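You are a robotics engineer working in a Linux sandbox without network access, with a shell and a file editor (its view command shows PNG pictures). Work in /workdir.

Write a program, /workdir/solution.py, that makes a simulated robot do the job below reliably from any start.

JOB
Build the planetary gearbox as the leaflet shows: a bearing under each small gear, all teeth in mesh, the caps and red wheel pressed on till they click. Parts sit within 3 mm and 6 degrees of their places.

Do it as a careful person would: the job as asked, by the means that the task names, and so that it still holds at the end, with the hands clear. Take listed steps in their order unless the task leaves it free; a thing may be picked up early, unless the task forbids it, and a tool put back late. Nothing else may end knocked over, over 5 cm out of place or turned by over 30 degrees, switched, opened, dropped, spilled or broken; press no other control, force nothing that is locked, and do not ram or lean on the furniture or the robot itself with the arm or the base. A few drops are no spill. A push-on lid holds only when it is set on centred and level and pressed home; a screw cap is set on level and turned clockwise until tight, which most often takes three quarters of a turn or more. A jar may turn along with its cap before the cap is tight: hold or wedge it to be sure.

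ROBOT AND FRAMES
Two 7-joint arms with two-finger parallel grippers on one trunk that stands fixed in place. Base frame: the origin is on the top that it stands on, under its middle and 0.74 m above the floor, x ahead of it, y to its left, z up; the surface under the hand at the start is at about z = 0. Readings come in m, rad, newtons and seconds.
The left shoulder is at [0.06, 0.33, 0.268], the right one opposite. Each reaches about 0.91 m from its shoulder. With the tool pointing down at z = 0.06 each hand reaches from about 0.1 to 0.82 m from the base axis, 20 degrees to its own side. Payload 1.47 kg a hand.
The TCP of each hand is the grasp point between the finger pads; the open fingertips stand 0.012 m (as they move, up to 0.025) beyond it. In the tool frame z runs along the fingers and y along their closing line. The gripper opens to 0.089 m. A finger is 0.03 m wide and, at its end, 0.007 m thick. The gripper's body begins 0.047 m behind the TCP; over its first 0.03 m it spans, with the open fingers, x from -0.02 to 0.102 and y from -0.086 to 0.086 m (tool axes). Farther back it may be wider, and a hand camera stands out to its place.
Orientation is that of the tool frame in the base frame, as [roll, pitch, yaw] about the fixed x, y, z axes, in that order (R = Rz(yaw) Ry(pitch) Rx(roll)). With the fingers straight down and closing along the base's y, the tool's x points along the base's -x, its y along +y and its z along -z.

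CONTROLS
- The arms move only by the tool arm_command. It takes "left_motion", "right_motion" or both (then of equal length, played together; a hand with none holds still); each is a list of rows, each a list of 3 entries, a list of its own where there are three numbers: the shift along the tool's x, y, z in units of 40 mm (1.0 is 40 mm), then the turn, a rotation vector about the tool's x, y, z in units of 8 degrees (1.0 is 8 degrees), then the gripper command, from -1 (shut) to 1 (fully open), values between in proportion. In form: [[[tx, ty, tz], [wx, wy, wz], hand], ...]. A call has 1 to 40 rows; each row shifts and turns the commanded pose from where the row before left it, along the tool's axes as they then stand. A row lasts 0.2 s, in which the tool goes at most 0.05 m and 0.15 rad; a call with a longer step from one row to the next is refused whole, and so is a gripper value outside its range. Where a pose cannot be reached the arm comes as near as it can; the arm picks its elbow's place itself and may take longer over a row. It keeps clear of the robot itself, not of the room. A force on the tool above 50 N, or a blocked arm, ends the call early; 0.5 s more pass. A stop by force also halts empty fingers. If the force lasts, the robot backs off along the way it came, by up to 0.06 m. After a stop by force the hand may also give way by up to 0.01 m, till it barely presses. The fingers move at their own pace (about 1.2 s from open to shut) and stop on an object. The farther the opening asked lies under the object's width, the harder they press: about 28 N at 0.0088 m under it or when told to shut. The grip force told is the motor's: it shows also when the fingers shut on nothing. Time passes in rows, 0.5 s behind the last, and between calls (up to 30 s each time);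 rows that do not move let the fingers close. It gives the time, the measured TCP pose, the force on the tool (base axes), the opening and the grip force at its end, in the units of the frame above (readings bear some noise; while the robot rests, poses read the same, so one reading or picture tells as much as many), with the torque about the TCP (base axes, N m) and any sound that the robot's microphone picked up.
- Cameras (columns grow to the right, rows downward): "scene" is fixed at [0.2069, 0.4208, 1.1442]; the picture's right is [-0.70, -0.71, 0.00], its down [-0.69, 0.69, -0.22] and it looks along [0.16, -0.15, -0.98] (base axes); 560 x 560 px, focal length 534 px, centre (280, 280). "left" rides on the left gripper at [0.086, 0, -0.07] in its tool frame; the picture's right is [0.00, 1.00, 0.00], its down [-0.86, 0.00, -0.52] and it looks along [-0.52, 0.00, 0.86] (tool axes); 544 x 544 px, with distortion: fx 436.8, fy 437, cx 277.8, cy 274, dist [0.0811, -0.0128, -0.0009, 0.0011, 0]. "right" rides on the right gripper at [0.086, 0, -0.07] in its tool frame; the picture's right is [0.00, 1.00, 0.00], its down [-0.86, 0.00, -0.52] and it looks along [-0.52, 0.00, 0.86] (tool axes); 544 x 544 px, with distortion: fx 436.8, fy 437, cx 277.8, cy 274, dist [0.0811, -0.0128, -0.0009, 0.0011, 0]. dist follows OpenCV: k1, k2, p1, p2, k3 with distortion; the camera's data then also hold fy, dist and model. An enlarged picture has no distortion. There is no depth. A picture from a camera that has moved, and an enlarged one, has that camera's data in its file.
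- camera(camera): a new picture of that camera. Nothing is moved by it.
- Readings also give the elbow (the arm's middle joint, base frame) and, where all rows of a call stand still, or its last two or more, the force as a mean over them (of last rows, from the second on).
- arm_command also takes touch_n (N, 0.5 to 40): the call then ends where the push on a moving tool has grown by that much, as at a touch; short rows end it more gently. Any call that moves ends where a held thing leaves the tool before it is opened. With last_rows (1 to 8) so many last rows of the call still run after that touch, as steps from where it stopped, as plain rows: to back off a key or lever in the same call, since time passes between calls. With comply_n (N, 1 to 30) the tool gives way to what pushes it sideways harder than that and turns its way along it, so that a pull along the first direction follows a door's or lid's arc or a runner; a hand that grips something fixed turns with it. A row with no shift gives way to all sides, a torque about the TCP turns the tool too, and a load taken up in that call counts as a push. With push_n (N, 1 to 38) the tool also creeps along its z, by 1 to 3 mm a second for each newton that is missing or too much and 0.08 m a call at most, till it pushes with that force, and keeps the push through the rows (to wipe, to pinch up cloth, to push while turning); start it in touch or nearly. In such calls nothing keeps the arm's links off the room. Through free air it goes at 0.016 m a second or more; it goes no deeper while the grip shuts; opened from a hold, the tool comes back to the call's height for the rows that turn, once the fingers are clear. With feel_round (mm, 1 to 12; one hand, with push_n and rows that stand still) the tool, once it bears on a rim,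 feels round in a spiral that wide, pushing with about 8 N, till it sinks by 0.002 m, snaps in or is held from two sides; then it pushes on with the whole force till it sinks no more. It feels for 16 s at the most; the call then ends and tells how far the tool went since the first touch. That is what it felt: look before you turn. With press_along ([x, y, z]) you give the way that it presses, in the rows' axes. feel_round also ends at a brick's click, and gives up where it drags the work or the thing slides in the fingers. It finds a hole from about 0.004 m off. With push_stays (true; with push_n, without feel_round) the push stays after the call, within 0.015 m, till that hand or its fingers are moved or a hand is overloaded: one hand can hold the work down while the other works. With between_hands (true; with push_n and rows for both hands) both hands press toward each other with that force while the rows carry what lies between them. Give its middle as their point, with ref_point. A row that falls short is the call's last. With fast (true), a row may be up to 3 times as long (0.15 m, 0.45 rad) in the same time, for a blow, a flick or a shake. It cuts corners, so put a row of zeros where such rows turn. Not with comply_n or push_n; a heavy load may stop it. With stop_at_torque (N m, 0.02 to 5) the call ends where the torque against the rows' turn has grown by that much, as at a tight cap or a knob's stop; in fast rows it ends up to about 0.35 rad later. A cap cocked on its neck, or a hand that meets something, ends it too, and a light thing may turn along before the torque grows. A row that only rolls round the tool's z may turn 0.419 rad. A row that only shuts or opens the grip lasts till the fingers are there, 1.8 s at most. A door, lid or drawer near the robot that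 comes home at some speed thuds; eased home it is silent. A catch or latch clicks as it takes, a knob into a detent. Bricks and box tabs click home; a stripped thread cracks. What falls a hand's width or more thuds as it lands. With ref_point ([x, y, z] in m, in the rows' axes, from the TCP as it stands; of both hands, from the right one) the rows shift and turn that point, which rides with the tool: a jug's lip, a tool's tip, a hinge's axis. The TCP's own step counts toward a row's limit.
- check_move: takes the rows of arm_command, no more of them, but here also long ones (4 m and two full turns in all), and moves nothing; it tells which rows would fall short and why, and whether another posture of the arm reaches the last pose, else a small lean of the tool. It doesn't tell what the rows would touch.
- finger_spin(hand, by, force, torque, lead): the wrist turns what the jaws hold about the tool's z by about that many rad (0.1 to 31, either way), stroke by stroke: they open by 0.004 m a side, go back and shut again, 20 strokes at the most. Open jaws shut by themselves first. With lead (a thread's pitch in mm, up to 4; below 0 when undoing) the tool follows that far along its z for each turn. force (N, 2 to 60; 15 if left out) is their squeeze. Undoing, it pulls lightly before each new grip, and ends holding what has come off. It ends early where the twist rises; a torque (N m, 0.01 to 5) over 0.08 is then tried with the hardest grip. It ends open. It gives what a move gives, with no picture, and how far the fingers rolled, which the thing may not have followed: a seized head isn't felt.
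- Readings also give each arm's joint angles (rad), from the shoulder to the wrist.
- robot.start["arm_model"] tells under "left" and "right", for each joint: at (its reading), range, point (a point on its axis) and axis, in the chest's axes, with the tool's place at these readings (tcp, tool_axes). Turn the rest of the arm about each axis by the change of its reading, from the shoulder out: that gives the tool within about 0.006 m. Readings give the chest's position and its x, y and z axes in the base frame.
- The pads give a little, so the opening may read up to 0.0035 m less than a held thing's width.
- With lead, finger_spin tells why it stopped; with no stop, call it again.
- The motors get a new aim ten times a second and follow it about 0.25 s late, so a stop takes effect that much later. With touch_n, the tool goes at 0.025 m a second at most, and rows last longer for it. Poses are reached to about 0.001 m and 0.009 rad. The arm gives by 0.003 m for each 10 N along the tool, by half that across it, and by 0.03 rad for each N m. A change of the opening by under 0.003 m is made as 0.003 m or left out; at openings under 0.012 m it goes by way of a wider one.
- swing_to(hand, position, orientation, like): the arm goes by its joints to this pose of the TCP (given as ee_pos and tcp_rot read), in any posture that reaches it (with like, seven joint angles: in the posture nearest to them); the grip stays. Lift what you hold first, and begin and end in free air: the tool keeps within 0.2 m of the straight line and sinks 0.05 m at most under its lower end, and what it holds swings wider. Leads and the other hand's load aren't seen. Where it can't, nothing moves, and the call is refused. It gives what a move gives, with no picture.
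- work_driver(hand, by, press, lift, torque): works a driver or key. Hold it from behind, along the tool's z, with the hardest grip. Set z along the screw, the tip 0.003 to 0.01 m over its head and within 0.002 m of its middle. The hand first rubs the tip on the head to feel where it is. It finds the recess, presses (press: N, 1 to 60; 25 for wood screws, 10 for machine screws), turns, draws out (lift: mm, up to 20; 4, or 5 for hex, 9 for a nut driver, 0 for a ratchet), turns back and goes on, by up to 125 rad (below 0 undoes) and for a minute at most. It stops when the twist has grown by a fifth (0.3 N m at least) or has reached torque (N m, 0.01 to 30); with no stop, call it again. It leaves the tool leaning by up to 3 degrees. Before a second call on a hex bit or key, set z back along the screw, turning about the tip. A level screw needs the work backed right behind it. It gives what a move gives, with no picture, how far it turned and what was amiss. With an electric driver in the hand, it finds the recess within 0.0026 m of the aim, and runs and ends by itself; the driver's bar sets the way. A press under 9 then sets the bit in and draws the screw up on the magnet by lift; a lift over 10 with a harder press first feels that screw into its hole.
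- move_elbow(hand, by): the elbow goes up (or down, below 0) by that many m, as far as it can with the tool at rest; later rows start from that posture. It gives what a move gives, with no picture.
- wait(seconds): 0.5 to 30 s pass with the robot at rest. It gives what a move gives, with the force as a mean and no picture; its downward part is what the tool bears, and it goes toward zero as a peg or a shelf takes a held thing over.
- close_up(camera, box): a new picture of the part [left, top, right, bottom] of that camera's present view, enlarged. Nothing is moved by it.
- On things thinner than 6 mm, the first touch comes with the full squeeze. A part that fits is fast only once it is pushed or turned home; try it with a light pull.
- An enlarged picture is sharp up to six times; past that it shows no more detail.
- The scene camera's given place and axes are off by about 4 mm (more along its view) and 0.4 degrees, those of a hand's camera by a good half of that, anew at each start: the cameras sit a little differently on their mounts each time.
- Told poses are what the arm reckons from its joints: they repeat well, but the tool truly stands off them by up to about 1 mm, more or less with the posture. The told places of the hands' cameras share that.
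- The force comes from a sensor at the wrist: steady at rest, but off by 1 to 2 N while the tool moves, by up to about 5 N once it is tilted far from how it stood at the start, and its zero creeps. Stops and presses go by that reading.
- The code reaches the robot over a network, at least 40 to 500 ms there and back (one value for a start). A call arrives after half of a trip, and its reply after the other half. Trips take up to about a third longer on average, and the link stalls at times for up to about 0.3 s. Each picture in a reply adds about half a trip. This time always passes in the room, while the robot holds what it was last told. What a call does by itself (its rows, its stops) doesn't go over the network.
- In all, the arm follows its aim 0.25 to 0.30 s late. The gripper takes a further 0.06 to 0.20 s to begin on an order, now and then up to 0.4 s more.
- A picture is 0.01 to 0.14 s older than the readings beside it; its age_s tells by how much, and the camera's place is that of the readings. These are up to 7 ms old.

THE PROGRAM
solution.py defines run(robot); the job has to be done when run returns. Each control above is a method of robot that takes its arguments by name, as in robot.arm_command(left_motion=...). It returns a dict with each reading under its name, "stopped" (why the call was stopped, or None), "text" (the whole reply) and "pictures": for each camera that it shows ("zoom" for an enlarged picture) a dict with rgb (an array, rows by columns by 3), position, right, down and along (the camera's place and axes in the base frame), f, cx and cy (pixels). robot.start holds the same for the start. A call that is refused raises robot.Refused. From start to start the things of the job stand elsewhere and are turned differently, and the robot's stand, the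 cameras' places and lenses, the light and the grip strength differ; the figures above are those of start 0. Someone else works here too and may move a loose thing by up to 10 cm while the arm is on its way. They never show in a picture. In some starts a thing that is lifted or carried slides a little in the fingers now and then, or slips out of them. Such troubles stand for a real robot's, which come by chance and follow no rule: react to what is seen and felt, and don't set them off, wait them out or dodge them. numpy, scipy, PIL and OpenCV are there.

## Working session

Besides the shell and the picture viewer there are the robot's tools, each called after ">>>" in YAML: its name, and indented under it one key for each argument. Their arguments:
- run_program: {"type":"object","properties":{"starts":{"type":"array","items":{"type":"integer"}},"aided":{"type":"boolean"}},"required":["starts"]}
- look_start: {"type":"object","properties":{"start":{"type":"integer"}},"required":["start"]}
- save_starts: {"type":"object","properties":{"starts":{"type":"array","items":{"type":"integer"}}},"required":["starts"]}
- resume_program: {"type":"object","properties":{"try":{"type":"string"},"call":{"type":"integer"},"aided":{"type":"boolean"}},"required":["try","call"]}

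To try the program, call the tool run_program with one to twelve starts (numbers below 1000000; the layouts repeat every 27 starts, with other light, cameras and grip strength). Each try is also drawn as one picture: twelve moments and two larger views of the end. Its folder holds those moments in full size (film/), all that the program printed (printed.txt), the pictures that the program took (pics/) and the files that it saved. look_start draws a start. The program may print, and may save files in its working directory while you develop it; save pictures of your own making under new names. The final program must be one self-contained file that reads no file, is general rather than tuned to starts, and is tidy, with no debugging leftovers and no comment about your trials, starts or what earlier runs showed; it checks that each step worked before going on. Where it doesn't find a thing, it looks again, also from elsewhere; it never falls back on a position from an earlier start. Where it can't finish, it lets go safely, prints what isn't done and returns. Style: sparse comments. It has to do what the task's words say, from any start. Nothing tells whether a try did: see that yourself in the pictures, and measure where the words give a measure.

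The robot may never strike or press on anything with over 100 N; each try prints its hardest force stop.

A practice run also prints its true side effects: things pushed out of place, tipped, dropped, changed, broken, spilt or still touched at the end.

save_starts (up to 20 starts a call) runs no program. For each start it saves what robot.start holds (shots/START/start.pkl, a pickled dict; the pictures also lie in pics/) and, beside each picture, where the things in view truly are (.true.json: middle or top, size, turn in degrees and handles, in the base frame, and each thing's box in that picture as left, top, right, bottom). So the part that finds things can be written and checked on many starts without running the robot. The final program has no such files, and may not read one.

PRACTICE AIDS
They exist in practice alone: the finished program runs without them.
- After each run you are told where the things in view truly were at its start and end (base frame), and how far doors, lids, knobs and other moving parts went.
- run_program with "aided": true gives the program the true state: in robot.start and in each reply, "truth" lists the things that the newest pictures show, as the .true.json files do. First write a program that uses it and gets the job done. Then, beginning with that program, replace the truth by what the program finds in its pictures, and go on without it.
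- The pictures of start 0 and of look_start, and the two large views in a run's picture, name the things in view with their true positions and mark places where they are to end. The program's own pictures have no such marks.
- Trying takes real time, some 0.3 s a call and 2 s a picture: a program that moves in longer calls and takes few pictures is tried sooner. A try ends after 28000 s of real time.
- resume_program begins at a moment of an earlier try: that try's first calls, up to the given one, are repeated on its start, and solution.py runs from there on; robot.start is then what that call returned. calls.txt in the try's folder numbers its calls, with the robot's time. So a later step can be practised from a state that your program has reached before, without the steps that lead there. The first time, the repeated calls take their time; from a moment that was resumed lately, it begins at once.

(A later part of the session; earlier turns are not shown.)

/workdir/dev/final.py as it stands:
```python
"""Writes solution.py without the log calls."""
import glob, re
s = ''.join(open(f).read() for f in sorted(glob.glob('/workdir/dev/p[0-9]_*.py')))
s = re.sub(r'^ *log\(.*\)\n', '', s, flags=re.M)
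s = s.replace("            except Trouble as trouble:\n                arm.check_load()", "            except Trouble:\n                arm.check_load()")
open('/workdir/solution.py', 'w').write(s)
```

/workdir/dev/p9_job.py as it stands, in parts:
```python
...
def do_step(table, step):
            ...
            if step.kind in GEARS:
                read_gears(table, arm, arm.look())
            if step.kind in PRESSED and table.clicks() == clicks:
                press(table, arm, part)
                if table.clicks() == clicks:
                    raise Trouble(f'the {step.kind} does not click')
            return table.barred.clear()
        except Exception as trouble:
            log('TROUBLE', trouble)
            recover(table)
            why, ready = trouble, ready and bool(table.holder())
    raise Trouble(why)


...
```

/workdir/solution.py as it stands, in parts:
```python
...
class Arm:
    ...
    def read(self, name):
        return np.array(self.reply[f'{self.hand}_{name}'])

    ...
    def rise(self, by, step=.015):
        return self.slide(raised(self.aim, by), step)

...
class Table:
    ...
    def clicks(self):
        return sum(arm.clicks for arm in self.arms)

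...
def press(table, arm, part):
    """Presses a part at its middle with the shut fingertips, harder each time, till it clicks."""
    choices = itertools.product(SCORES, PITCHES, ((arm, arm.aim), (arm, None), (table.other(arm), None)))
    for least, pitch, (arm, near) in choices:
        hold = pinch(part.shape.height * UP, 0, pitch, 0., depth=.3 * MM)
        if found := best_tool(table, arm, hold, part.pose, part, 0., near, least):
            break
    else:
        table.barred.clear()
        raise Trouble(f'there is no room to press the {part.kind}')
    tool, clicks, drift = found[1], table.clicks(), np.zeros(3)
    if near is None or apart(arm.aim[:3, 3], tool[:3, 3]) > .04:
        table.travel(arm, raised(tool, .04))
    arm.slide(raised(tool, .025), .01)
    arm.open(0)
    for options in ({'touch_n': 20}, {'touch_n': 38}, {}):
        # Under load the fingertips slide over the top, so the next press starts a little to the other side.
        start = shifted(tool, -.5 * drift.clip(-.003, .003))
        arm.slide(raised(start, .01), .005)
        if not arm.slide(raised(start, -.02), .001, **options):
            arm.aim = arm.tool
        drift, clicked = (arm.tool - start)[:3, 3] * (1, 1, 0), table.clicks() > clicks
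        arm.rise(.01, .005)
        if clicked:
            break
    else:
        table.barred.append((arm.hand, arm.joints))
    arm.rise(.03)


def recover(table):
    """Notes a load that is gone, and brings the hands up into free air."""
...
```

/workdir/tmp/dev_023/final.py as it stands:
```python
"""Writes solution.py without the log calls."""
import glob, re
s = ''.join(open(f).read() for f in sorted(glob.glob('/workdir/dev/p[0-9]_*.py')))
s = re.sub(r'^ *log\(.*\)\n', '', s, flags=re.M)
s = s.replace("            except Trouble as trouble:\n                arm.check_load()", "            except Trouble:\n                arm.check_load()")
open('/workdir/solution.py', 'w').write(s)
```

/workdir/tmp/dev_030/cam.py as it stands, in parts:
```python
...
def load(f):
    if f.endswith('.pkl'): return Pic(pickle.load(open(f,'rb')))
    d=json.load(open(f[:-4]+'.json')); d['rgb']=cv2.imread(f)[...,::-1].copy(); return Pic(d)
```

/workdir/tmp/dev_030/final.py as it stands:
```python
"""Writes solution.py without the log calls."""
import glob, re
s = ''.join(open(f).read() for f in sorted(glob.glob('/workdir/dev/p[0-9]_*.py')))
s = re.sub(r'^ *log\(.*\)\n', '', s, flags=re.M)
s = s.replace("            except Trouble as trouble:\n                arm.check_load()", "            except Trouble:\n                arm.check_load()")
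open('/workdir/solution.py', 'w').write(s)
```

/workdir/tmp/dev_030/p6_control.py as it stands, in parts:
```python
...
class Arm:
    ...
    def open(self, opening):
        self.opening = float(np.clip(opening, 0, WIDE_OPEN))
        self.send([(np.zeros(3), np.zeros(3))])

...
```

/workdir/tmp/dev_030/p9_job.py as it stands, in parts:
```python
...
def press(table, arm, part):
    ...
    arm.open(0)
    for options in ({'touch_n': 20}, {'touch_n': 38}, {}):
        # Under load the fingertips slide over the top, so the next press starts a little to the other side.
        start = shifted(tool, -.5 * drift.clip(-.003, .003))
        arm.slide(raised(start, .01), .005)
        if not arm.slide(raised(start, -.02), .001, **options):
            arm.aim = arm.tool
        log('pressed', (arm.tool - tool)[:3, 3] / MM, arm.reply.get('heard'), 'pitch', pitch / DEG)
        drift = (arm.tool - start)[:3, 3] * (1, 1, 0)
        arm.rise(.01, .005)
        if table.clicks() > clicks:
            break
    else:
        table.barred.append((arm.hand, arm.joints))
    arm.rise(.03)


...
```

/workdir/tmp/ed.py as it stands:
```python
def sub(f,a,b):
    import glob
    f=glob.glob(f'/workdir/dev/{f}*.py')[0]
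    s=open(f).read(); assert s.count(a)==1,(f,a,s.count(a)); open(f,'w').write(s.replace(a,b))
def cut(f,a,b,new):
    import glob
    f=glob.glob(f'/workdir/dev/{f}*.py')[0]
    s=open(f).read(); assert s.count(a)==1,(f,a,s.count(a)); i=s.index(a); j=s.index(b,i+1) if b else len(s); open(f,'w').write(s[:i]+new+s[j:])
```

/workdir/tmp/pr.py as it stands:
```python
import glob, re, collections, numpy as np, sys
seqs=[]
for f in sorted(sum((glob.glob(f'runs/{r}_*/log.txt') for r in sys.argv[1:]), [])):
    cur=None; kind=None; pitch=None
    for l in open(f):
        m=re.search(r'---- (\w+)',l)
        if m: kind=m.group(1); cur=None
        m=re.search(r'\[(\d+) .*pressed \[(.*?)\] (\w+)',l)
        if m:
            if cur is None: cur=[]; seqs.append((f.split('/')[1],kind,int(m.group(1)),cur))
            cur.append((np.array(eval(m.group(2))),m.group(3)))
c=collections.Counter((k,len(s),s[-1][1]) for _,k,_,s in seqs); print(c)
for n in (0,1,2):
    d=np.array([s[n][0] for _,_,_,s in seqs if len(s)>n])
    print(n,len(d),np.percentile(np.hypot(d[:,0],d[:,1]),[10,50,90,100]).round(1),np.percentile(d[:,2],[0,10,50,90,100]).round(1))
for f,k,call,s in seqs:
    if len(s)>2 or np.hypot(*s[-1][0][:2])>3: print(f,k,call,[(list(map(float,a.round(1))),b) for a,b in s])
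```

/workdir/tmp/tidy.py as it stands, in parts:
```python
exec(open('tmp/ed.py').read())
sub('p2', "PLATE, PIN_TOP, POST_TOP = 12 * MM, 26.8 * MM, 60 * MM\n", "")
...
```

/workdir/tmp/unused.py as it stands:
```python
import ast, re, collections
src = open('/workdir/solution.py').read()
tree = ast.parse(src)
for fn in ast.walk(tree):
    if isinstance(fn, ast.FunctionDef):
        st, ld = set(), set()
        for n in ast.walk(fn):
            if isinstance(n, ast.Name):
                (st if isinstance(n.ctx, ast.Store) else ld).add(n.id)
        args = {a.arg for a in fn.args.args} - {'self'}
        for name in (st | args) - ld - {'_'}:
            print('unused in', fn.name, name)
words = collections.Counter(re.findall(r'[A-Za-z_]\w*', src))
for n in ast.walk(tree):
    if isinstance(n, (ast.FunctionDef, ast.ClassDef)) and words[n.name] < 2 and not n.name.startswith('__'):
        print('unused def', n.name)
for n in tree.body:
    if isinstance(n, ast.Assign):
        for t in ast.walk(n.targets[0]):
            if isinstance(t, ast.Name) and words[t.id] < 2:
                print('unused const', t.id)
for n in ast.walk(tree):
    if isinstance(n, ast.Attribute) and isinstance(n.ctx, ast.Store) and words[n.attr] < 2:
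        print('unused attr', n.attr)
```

>>> run_program:
  starts: [7000,6001]
  aided: true

```text
start 7000: the program ran to its end; ended at 704 s after 415 calls; force stops 0; side effects: none; picture: runs/032_start7000/film.png
truly, at the start (base frame, m): gearbox base middle [0.347, 0.204, 0.03], turned -120.0 degrees; ball bearing middle [0.578, 0.256, 0.016], turned -134.0 degrees; ball bearing middle [0.55, 0.228, 0.016], turned -134.0 degrees; ball bearing middle [0.522, 0.199, 0.016], turned -134.0 degrees; ball bearing middle [0.494, 0.171, 0.016], turned -134.0 degrees; sun gear middle [0.627, 0.339, 0.025], turned -141.0 degrees; planet gear middle [0.694, 0.417, 0.013], turned 28.0 degrees; planet gear middle [0.556, 0.58, 0.013], turned 165.0 degrees; planet gear middle [0.748, 0.294, 0.013], turned -67.0 degrees; ring gear middle [0.431, 0.402, 0.008], turned 20.0 degrees; spacer middle [-0.025, 0.167, 0.015], turned -17.0 degrees; spacer middle [0.073, 0.066, 0.015], turned -78.0 degrees; spacer middle [0.206, -0.139, 0.015], turned -71.0 degrees; spacer middle [0.349, -0.149, 0.015], turned -123.0 degrees; cover frame middle [0.24, 0.057, 0.014], turned -135.0 degrees; locking cap middle [0.105, 0.018, 0.008], turned 165.0 degrees
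truly, at the end (base frame, m): gearbox base middle [0.347, 0.205, 0.03], turned -120.0 degrees; ball bearing middle [0.578, 0.256, 0.016], turned -134.0 degrees; ball bearing middle [0.55, 0.228, 0.016], turned -134.0 degrees; ball bearing middle [0.522, 0.199, 0.016], turned -134.0 degrees; sun gear middle [0.347, 0.205, 0.039], turned 180.0 degrees; planet gear middle [0.694, 0.417, 0.013], turned 28.0 degrees; planet gear middle [0.556, 0.58, 0.013], turned 165.0 degrees; planet gear middle [0.748, 0.294, 0.013], turned -67.0 degrees; ring gear middle [0.431, 0.402, 0.008], turned 20.0 degrees; spacer middle [-0.025, 0.167, 0.015], turned -17.0 degrees; spacer middle [0.073, 0.066, 0.015], turned -78.0 degrees; spacer middle [0.206, -0.139, 0.015], turned -71.0 degrees; spacer middle [0.349, -0.149, 0.015], turned -123.0 degrees; cover frame middle [0.24, 0.057, 0.014], turned -135.0 degrees; locking cap middle [0.326, 0.287, 0.058], turned 117.0 degrees; locking cap middle [0.429, 0.227, 0.058], turned 35.0 degrees
The gearbox is built.

start 6001: the program ran to its end; ended at 738 s after 417 calls; force stops 0; side effects: none; picture: runs/032_start6001/film.png
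truly, at the start (base frame, m): gearbox base middle [0.347, 0.204, 0.03], turned -120.0 degrees; ball bearing middle [0.578, 0.256, 0.016], turned -134.0 degrees; ball bearing middle [0.55, 0.228, 0.016], turned -134.0 degrees; ball bearing middle [0.522, 0.199, 0.016], turned -134.0 degrees; ball bearing middle [0.494, 0.171, 0.016], turned -134.0 degrees; sun gear middle [0.627, 0.339, 0.025], turned -141.0 degrees; planet gear middle [0.694, 0.417, 0.013], turned 28.0 degrees; planet gear middle [0.556, 0.58, 0.013], turned 165.0 degrees; planet gear middle [0.748, 0.294, 0.013], turned -67.0 degrees; ring gear middle [0.431, 0.402, 0.008], turned 20.0 degrees; spacer middle [-0.025, 0.167, 0.015], turned -17.0 degrees; spacer middle [0.073, 0.066, 0.015], turned -78.0 degrees; spacer middle [0.206, -0.139, 0.015], turned -71.0 degrees; spacer middle [0.349, -0.149, 0.015], turned -123.0 degrees; cover frame middle [0.24, 0.057, 0.014], turned -135.0 degrees; locking cap middle [0.105, 0.018, 0.008], turned 165.0 degrees
truly, at the end (base frame, m): gearbox base middle [0.348, 0.205, 0.03], turned -120.0 degrees; ball bearing middle [0.578, 0.256, 0.016], turned -135.0 degrees; ball bearing middle [0.55, 0.228, 0.016], turned -135.0 degrees; ball bearing middle [0.522, 0.199, 0.016], turned -135.0 degrees; sun gear middle [0.348, 0.205, 0.039], turned 180.0 degrees; planet gear middle [0.694, 0.417, 0.013], turned 28.0 degrees; planet gear middle [0.556, 0.58, 0.013], turned 165.0 degrees; planet gear middle [0.748, 0.294, 0.013], turned -67.0 degrees; ring gear middle [0.431, 0.402, 0.008], turned 20.0 degrees; spacer middle [-0.025, 0.167, 0.015], turned -17.0 degrees; spacer middle [0.073, 0.066, 0.015], turned -78.0 degrees; spacer middle [0.206, -0.139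, 0.015], turned -71.0 degrees; spacer middle [0.349, -0.149, 0.015], turned -123.0 degrees; cover frame middle [0.24, 0.057, 0.014], turned -135.0 degrees; locking cap middle [0.266, 0.183, 0.058], turned -27.0 degrees; locking cap middle [0.43, 0.228, 0.058], turned 35.0 degrees
The gearbox is built.
```

```bash
cd /workdir; cp tmp/final_031.py solution.py; grep -hE "LATCH|TROUBLE|BUG|STOP" runs/032_*/log.txt
```

```text
[97 178s p25] LATCH cap 0.00 h0 0.76 16N z-0.7 f1 snap h1 -0.52 pull dz4.5 df-2.4 None stopped=False hp 2.70 38N z-0.5 f3 h2 3.07
[156 288s p33] LATCH cap 0.00 h0 0.70 26N z-0.4 f0 snap h1 -3.24 38N z-0.6 f25 h2 0.94
[173 323s p36] TROUBLE the cap does not come to rest on the table
[257 472s p49] LATCH cap 0.00 h0 0.48 16N z-0.3 f0 snap h1 -0.91 pull dz4.1 df-2.3 None stopped=False hp -2.28 38N z-0.8 f24 h2 1.46
[315 569s p60] LATCH cap 0.00 h0 0.85 12N z-0.1 f0 snap h1 -0.52 38N z-0.5 f3 h2 -0.63
[412 735s p80] LATCH wheel 0.00 h0 0.60 20N z0.4 f1 snap h1 -0.27 pull dz4.8 df-0.8 None stopped=False hp -0.22 38N z0.2 f31 h2 -0.79
[99 174s p23] LATCH cap 0.00 h0 0.37 22N z-1.3 f-0 snap h1 -0.71 pull dz2.1 df-1.7 None stopped=True hp -1.08 38N z-1.9 f32 h2 0.11
[140 238s p31] LATCH cap 0.00 h0 0.51 14N z-0.9 f-0 snap h1 -0.77 38N z-1.1 f23 h2 -1.01
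[174 305s p36] TROUBLE the cap is not between the fingers
[178 309s p37] TROUBLE the cap is no longer there
[246 427s p46] LATCH cap 0.00 h0 0.25 24N z-1.4 f-0 snap h1 -1.36 pull dz4.1 df-2.4 None stopped=False hp -2.95 38N z-1.4 f23 h2 -3.80
[325 559s p57] LATCH cap 0.00 h0 0.77 24N z-0.5 f-0 snap h1 -0.71 38N z-0.8 f3 h2 -0.77
[413 702s p77] LATCH wheel 0.00 h0 0.76 14N z-0.3 f1 snap h1 -0.22 pull dz4.9 df-0.7 None stopped=False hp -0.13 38N z-0.1 f30 h2 -0.39
```

```bash
cd /workdir; python tmp/pr.py 021 023 025 027 2>&1 | head -4; grep -h -B6 -A6 "does not come to rest" runs/032_start7000/log.txt; grep -c "does not come to rest" runs/02[1357]_*/log.txt | grep -v ":0"; grep -h -B1 "does not come to rest" runs/02[1357]_*/log.txt; python - <<'E'
import pickle, numpy as np
for f in ('runs/030_start6011/p118.pkl','runs/030_start6011/p119.pkl','runs/032_start7000/p036.pkl','runs/032_start7000/p037.pkl'):
    d=pickle.load(open(f,'rb'))['last']
    print(f, {k:(np.round(v,3).tolist() if not isinstance(v,(str,type(None))) else v) for k,v in d.items() if ('ee_pos' in k or 'joint' in k or 'stopped' in k or 'tcp_rot' in k)})
E
```

```text
Counter({('cap', 1, 'snap'): 105, ('cap', 2, 'snap'): 70, ('wheel', 1, 'snap'): 24, ('wheel', 2, 'snap'): 19, ('cap', 3, 'None'): 16, ('cap', 3, 'snap'): 1, ('wheel', 3, 'None'): 1})
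0 236 [0.4 0.8 1.4 2.5] [-2.6 -1.3 -0.3  1.   1.9]
1 107 [0.6 1.8 4.7 6.4] [-3.1 -1.8 -0.9 -0.   1. ]
2 18 [0.7 2.6 5.2 6.1] [-3.8 -3.1 -2.5 -1.7  0. ]
runs/030_start6011/p118.pkl {'stopped': None, 'left_ee_pos': [0.108, -0.104, 0.12], 'left_tcp_rot': [-3.138, 0.262, -1.394], 'left_joint angles': [1.393, 0.223, 0.066, 2.058, -0.002, 1.122, 0.065], 'right_ee_pos': [0.418, -0.46, 0.345], 'right_tcp_rot': [-3.141, 0.0, -1.551], 'right_joint angles': [-0.342, -0.332, -0.005, 2.04, -0.002, 1.433, 1.204]}
runs/030_start6011/p119.pkl {'stopped': None, 'left_ee_pos': [0.058, 0.123, 0.12], 'left_tcp_rot': [3.14, 0.265, 0.086], 'left_joint angles': [1.323, -0.871, 0.009, 3.051, 0.316, 1.025, 1.241], 'right_ee_pos': [0.418, -0.46, 0.345], 'right_tcp_rot': [-3.141, 0.0, -1.551], 'right_joint angles': [-0.342, -0.332, -0.005, 2.04, -0.002, 1.433, 1.204]}
runs/032_start7000/p036.pkl {'stopped': None, 'left_ee_pos': [-0.541, 0.548, 0.225], 'left_tcp_rot': [-3.138, 0.0, 1.593], 'left_joint angles': [-2.759, 0.613, -0.049, 1.197, 0.026, 1.328, -1.213], 'right_ee_pos': [0.09, 0.152, 0.12], 'right_tcp_rot': [3.138, 0.002, 0.785], 'right_joint angles': [1.421, 0.187, 0.091, 2.143, -0.026, 0.817, 0.742]}
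runs/032_start7000/p037.pkl {'stopped': None, 'left_ee_pos': [-0.541, 0.548, 0.225], 'left_tcp_rot': [-3.138, 0.002, 1.593], 'left_joint angles': [-2.759, 0.613, -0.049, 1.197, 0.026, 1.328, -1.213], 'right_ee_pos': [0.091, 0.151, 0.12], 'right_tcp_rot': [-3.138, -0.003, 0.785], 'right_joint angles': [1.45, 0.18, 0.056, 2.154, -0.012, 0.803, 0.73]}
```

```bash
cd /workdir; grep -h -B6 -A6 "does not come to rest" runs/032_start6001/log.txt; sed -n '168,176p' runs/032_start6001/calls.txt; sed -n '441,448p' runs/030_start6011/calls.txt; python - <<'E'
import pickle, numpy as np
from PIL import Image
ims=[]
for f in ('runs/030_start6011/p118.pkl','runs/032_start6001/p036.pkl'):
    p=pickle.load(open(f,'rb')); d=p['last']; ims.append(p['rgb'])
    print(f, {k:(np.round(v,3).tolist() if not isinstance(v,(str,type(None))) else v) for k,v in d.items() if ('ee_pos' in k or 'joint' in k or 'stopped' in k or 'tcp_rot' in k)})
Image.fromarray(np.hstack([np.array(Image.fromarray(i).resize((500,500))) for i in ims])).save('tmp/a.png')
E
```

```text
[157 289s p33] ---- cap 0
[157 289s p33] plan left [101.90,14.60,8.00] True pitch 30.00 lean 0.00
[165 305s p35] measured cap [103.80,18.77,8.19] axis 29.58 lean 0.53 n 1 q 0.91
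[168 312s p35] closed 17.70 [0.08,-0.08,-0.18] [0.70,0.30,0.40]
[171 316s p36] in hand [-0.30,-0.04,-1.06] [-0.12,-0.42,-0.07] ray -0.49 q 0.83
[173 323s p36] set down 18.89 drop 0.00 lean 0.00
[173 323s p36] TROUBLE the cap does not come to rest on the table
[174 326s p36] ---- cap 1
[174 326s p36] REFUSED left [1.09,-0.79,-0.33,3.02,0.25,1.17,-2.21] [0.70,-0.64,0.00,2.93,-0.30,1.31,2.68] [0.36,-0.33,-0.01,2.04,-0.00,1.43,2.40]
[174 326s p36] REFUSED left [1.09,-0.79,-0.33,3.02,0.25,1.17,-2.21] [0.89,-0.72,-0.17,2.98,-0.03,1.24,0.23] [0.36,-0.33,-0.01,2.04,-0.00,1.43,2.40]
[176 330s p36] REFUSED left [0.87,-0.71,-0.14,2.98,-0.01,1.24,0.22] [0.70,-0.64,0.00,2.93,-0.30,1.31,2.68] [0.36,-0.33,-0.01,2.04,-0.00,1.43,2.40]
[179 335s p37] in hand [-0.02,-0.07,-1.28] [-0.13,-0.55,-0.08] ray -0.84 q 0.85
[181 341s p37] set down 0.63 drop 0.00 lean 0.00
168 311.7 s arm_command
169 314.6 s arm_command
170 316.0 s swing_to
171 316.2 s camera
172 318.7 s arm_command
173 322.8 s arm_command
174 325.5 s arm_command
175 328.1 s swing_to
176 330.3 s swing_to
441 834.4 s swing_to
442 837.3 s swing_to
443 837.4 s camera
444 838.9 s arm_command
445 845.4 s arm_command
446 847.6 s arm_command
447 851.5 s swing_to
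448 851.6 s camera
runs/030_start6011/p118.pkl {'stopped': None, 'left_ee_pos': [0.108, -0.104, 0.12], 'left_tcp_rot': [-3.138, 0.262, -1.394], 'left_joint angles': [1.393, 0.223, 0.066, 2.058, -0.002, 1.122, 0.065], 'right_ee_pos': [0.418, -0.46, 0.345], 'right_tcp_rot': [-3.141, 0.0, -1.551], 'right_joint angles': [-0.342, -0.332, -0.005, 2.04, -0.002, 1.433, 1.204]}
runs/032_start6001/p036.pkl {'stopped': None, 'left_ee_pos': [0.099, 0.156, 0.12], 'left_tcp_rot': [-3.138, -0.522, -2.965], 'left_joint angles': [0.827, -0.766, -0.021, 3.016, 0.445, 1.229, -2.374], 'right_ee_pos': [0.418, -0.2, 0.345], 'right_tcp_rot': [-3.14, 0.004, -2.049], 'right_joint angles': [0.36, -0.333, -0.009, 2.044, -0.002, 1.428, 2.4]}
```

View /workdir/tmp/a.png

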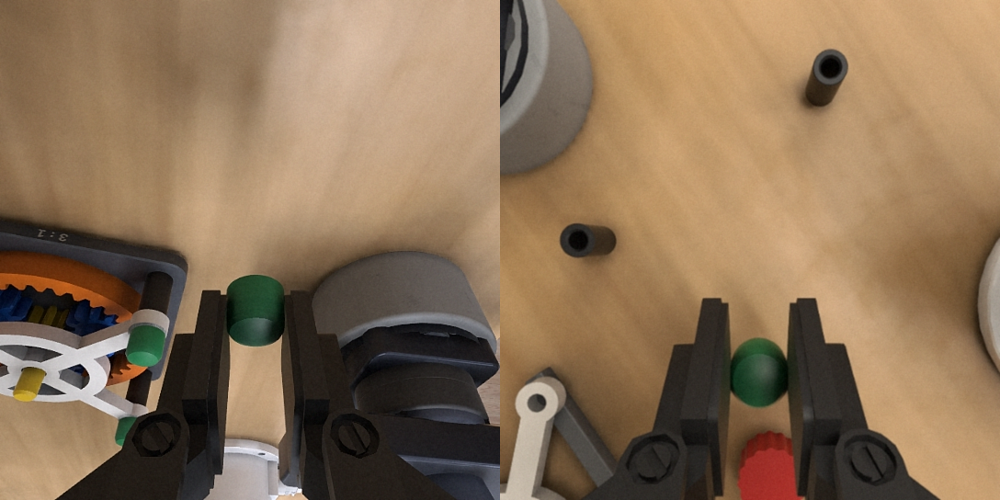

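```bash
cd /workdir; python - <<'E'
exec(open('tmp/ed.py').read())
sub('p9', """    for options in ({'touch_n': 20}, {'touch_n': 38}, {}):
""", """    for options in ({'touch_n': 20}, {'touch_n': 38}, {}):
        if not options and table.clicks() > clicks:
            break
""")
sub('p9', """        drift, clicked = (arm.tool - start)[:3, 3] * (1, 1, 0), table.clicks() > clicks
        arm.rise(.01, .005)
        if clicked:
            break
    else:
        table.barred.append((arm.hand, arm.joints))
""", """        drift = (arm.tool - start)[:3, 3] * (1, 1, 0)
        arm.rise(.01, .005)
    if table.clicks() == clicks:
        table.barred.append((arm.hand, arm.joints))
""")
sub('p9', '''"""Presses a part at its middle with the shut fingertips, harder each time, till it clicks."""''',
 '''"""Presses a part home with the shut fingertips: gently, firmly, and harder still if it has not clicked."""''')
sub('p9', """            log('TROUBLE', trouble)
            recover(table)
""", """            log('TROUBLE', trouble)
            print(f'Setback with the {step.kind}: {trouble}.')
            recover(table)
""")
E
python dev/final.py; python -m py_compile solution.py; python tmp/unused.py; awk 'length>120' solution.py; wc -l solution.py; sed -n '/^def press/,/^def recover/p' solution.py; cp solution.py tmp/final_033.py
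```

```text
unused def run
2157 solution.py
def press(table, arm, part):
    """Presses a part home with the shut fingertips: gently, firmly, and harder still if it has not clicked."""
    choices = itertools.product(SCORES, PITCHES, ((arm, arm.aim), (arm, None), (table.other(arm), None)))
    for least, pitch, (arm, near) in choices:
        hold = pinch(part.shape.height * UP, 0, pitch, 0., depth=.3 * MM)
        if found := best_tool(table, arm, hold, part.pose, part, 0., near, least):
            break
    else:
        table.barred.clear()
        raise Trouble(f'there is no room to press the {part.kind}')
    tool, clicks, drift = found[1], table.clicks(), np.zeros(3)
    if near is None or apart(arm.aim[:3, 3], tool[:3, 3]) > .04:
        table.travel(arm, raised(tool, .04))
    arm.slide(raised(tool, .025), .01)
    arm.open(0)
    for options in ({'touch_n': 20}, {'touch_n': 38}, {}):
        if not options and table.clicks() > clicks:
            break
        # Under load the fingertips slide over the top, so the next press starts a little to the other side.
        start = shifted(tool, -.5 * drift.clip(-.003, .003))
        arm.slide(raised(start, .01), .005)
        if not arm.slide(raised(start, -.02), .001, **options):
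            arm.aim = arm.tool
        drift = (arm.tool - start)[:3, 3] * (1, 1, 0)
        arm.rise(.01, .005)
    if table.clicks() == clicks:
        table.barred.append((arm.hand, arm.joints))
    arm.rise(.03)


def recover(table):
```

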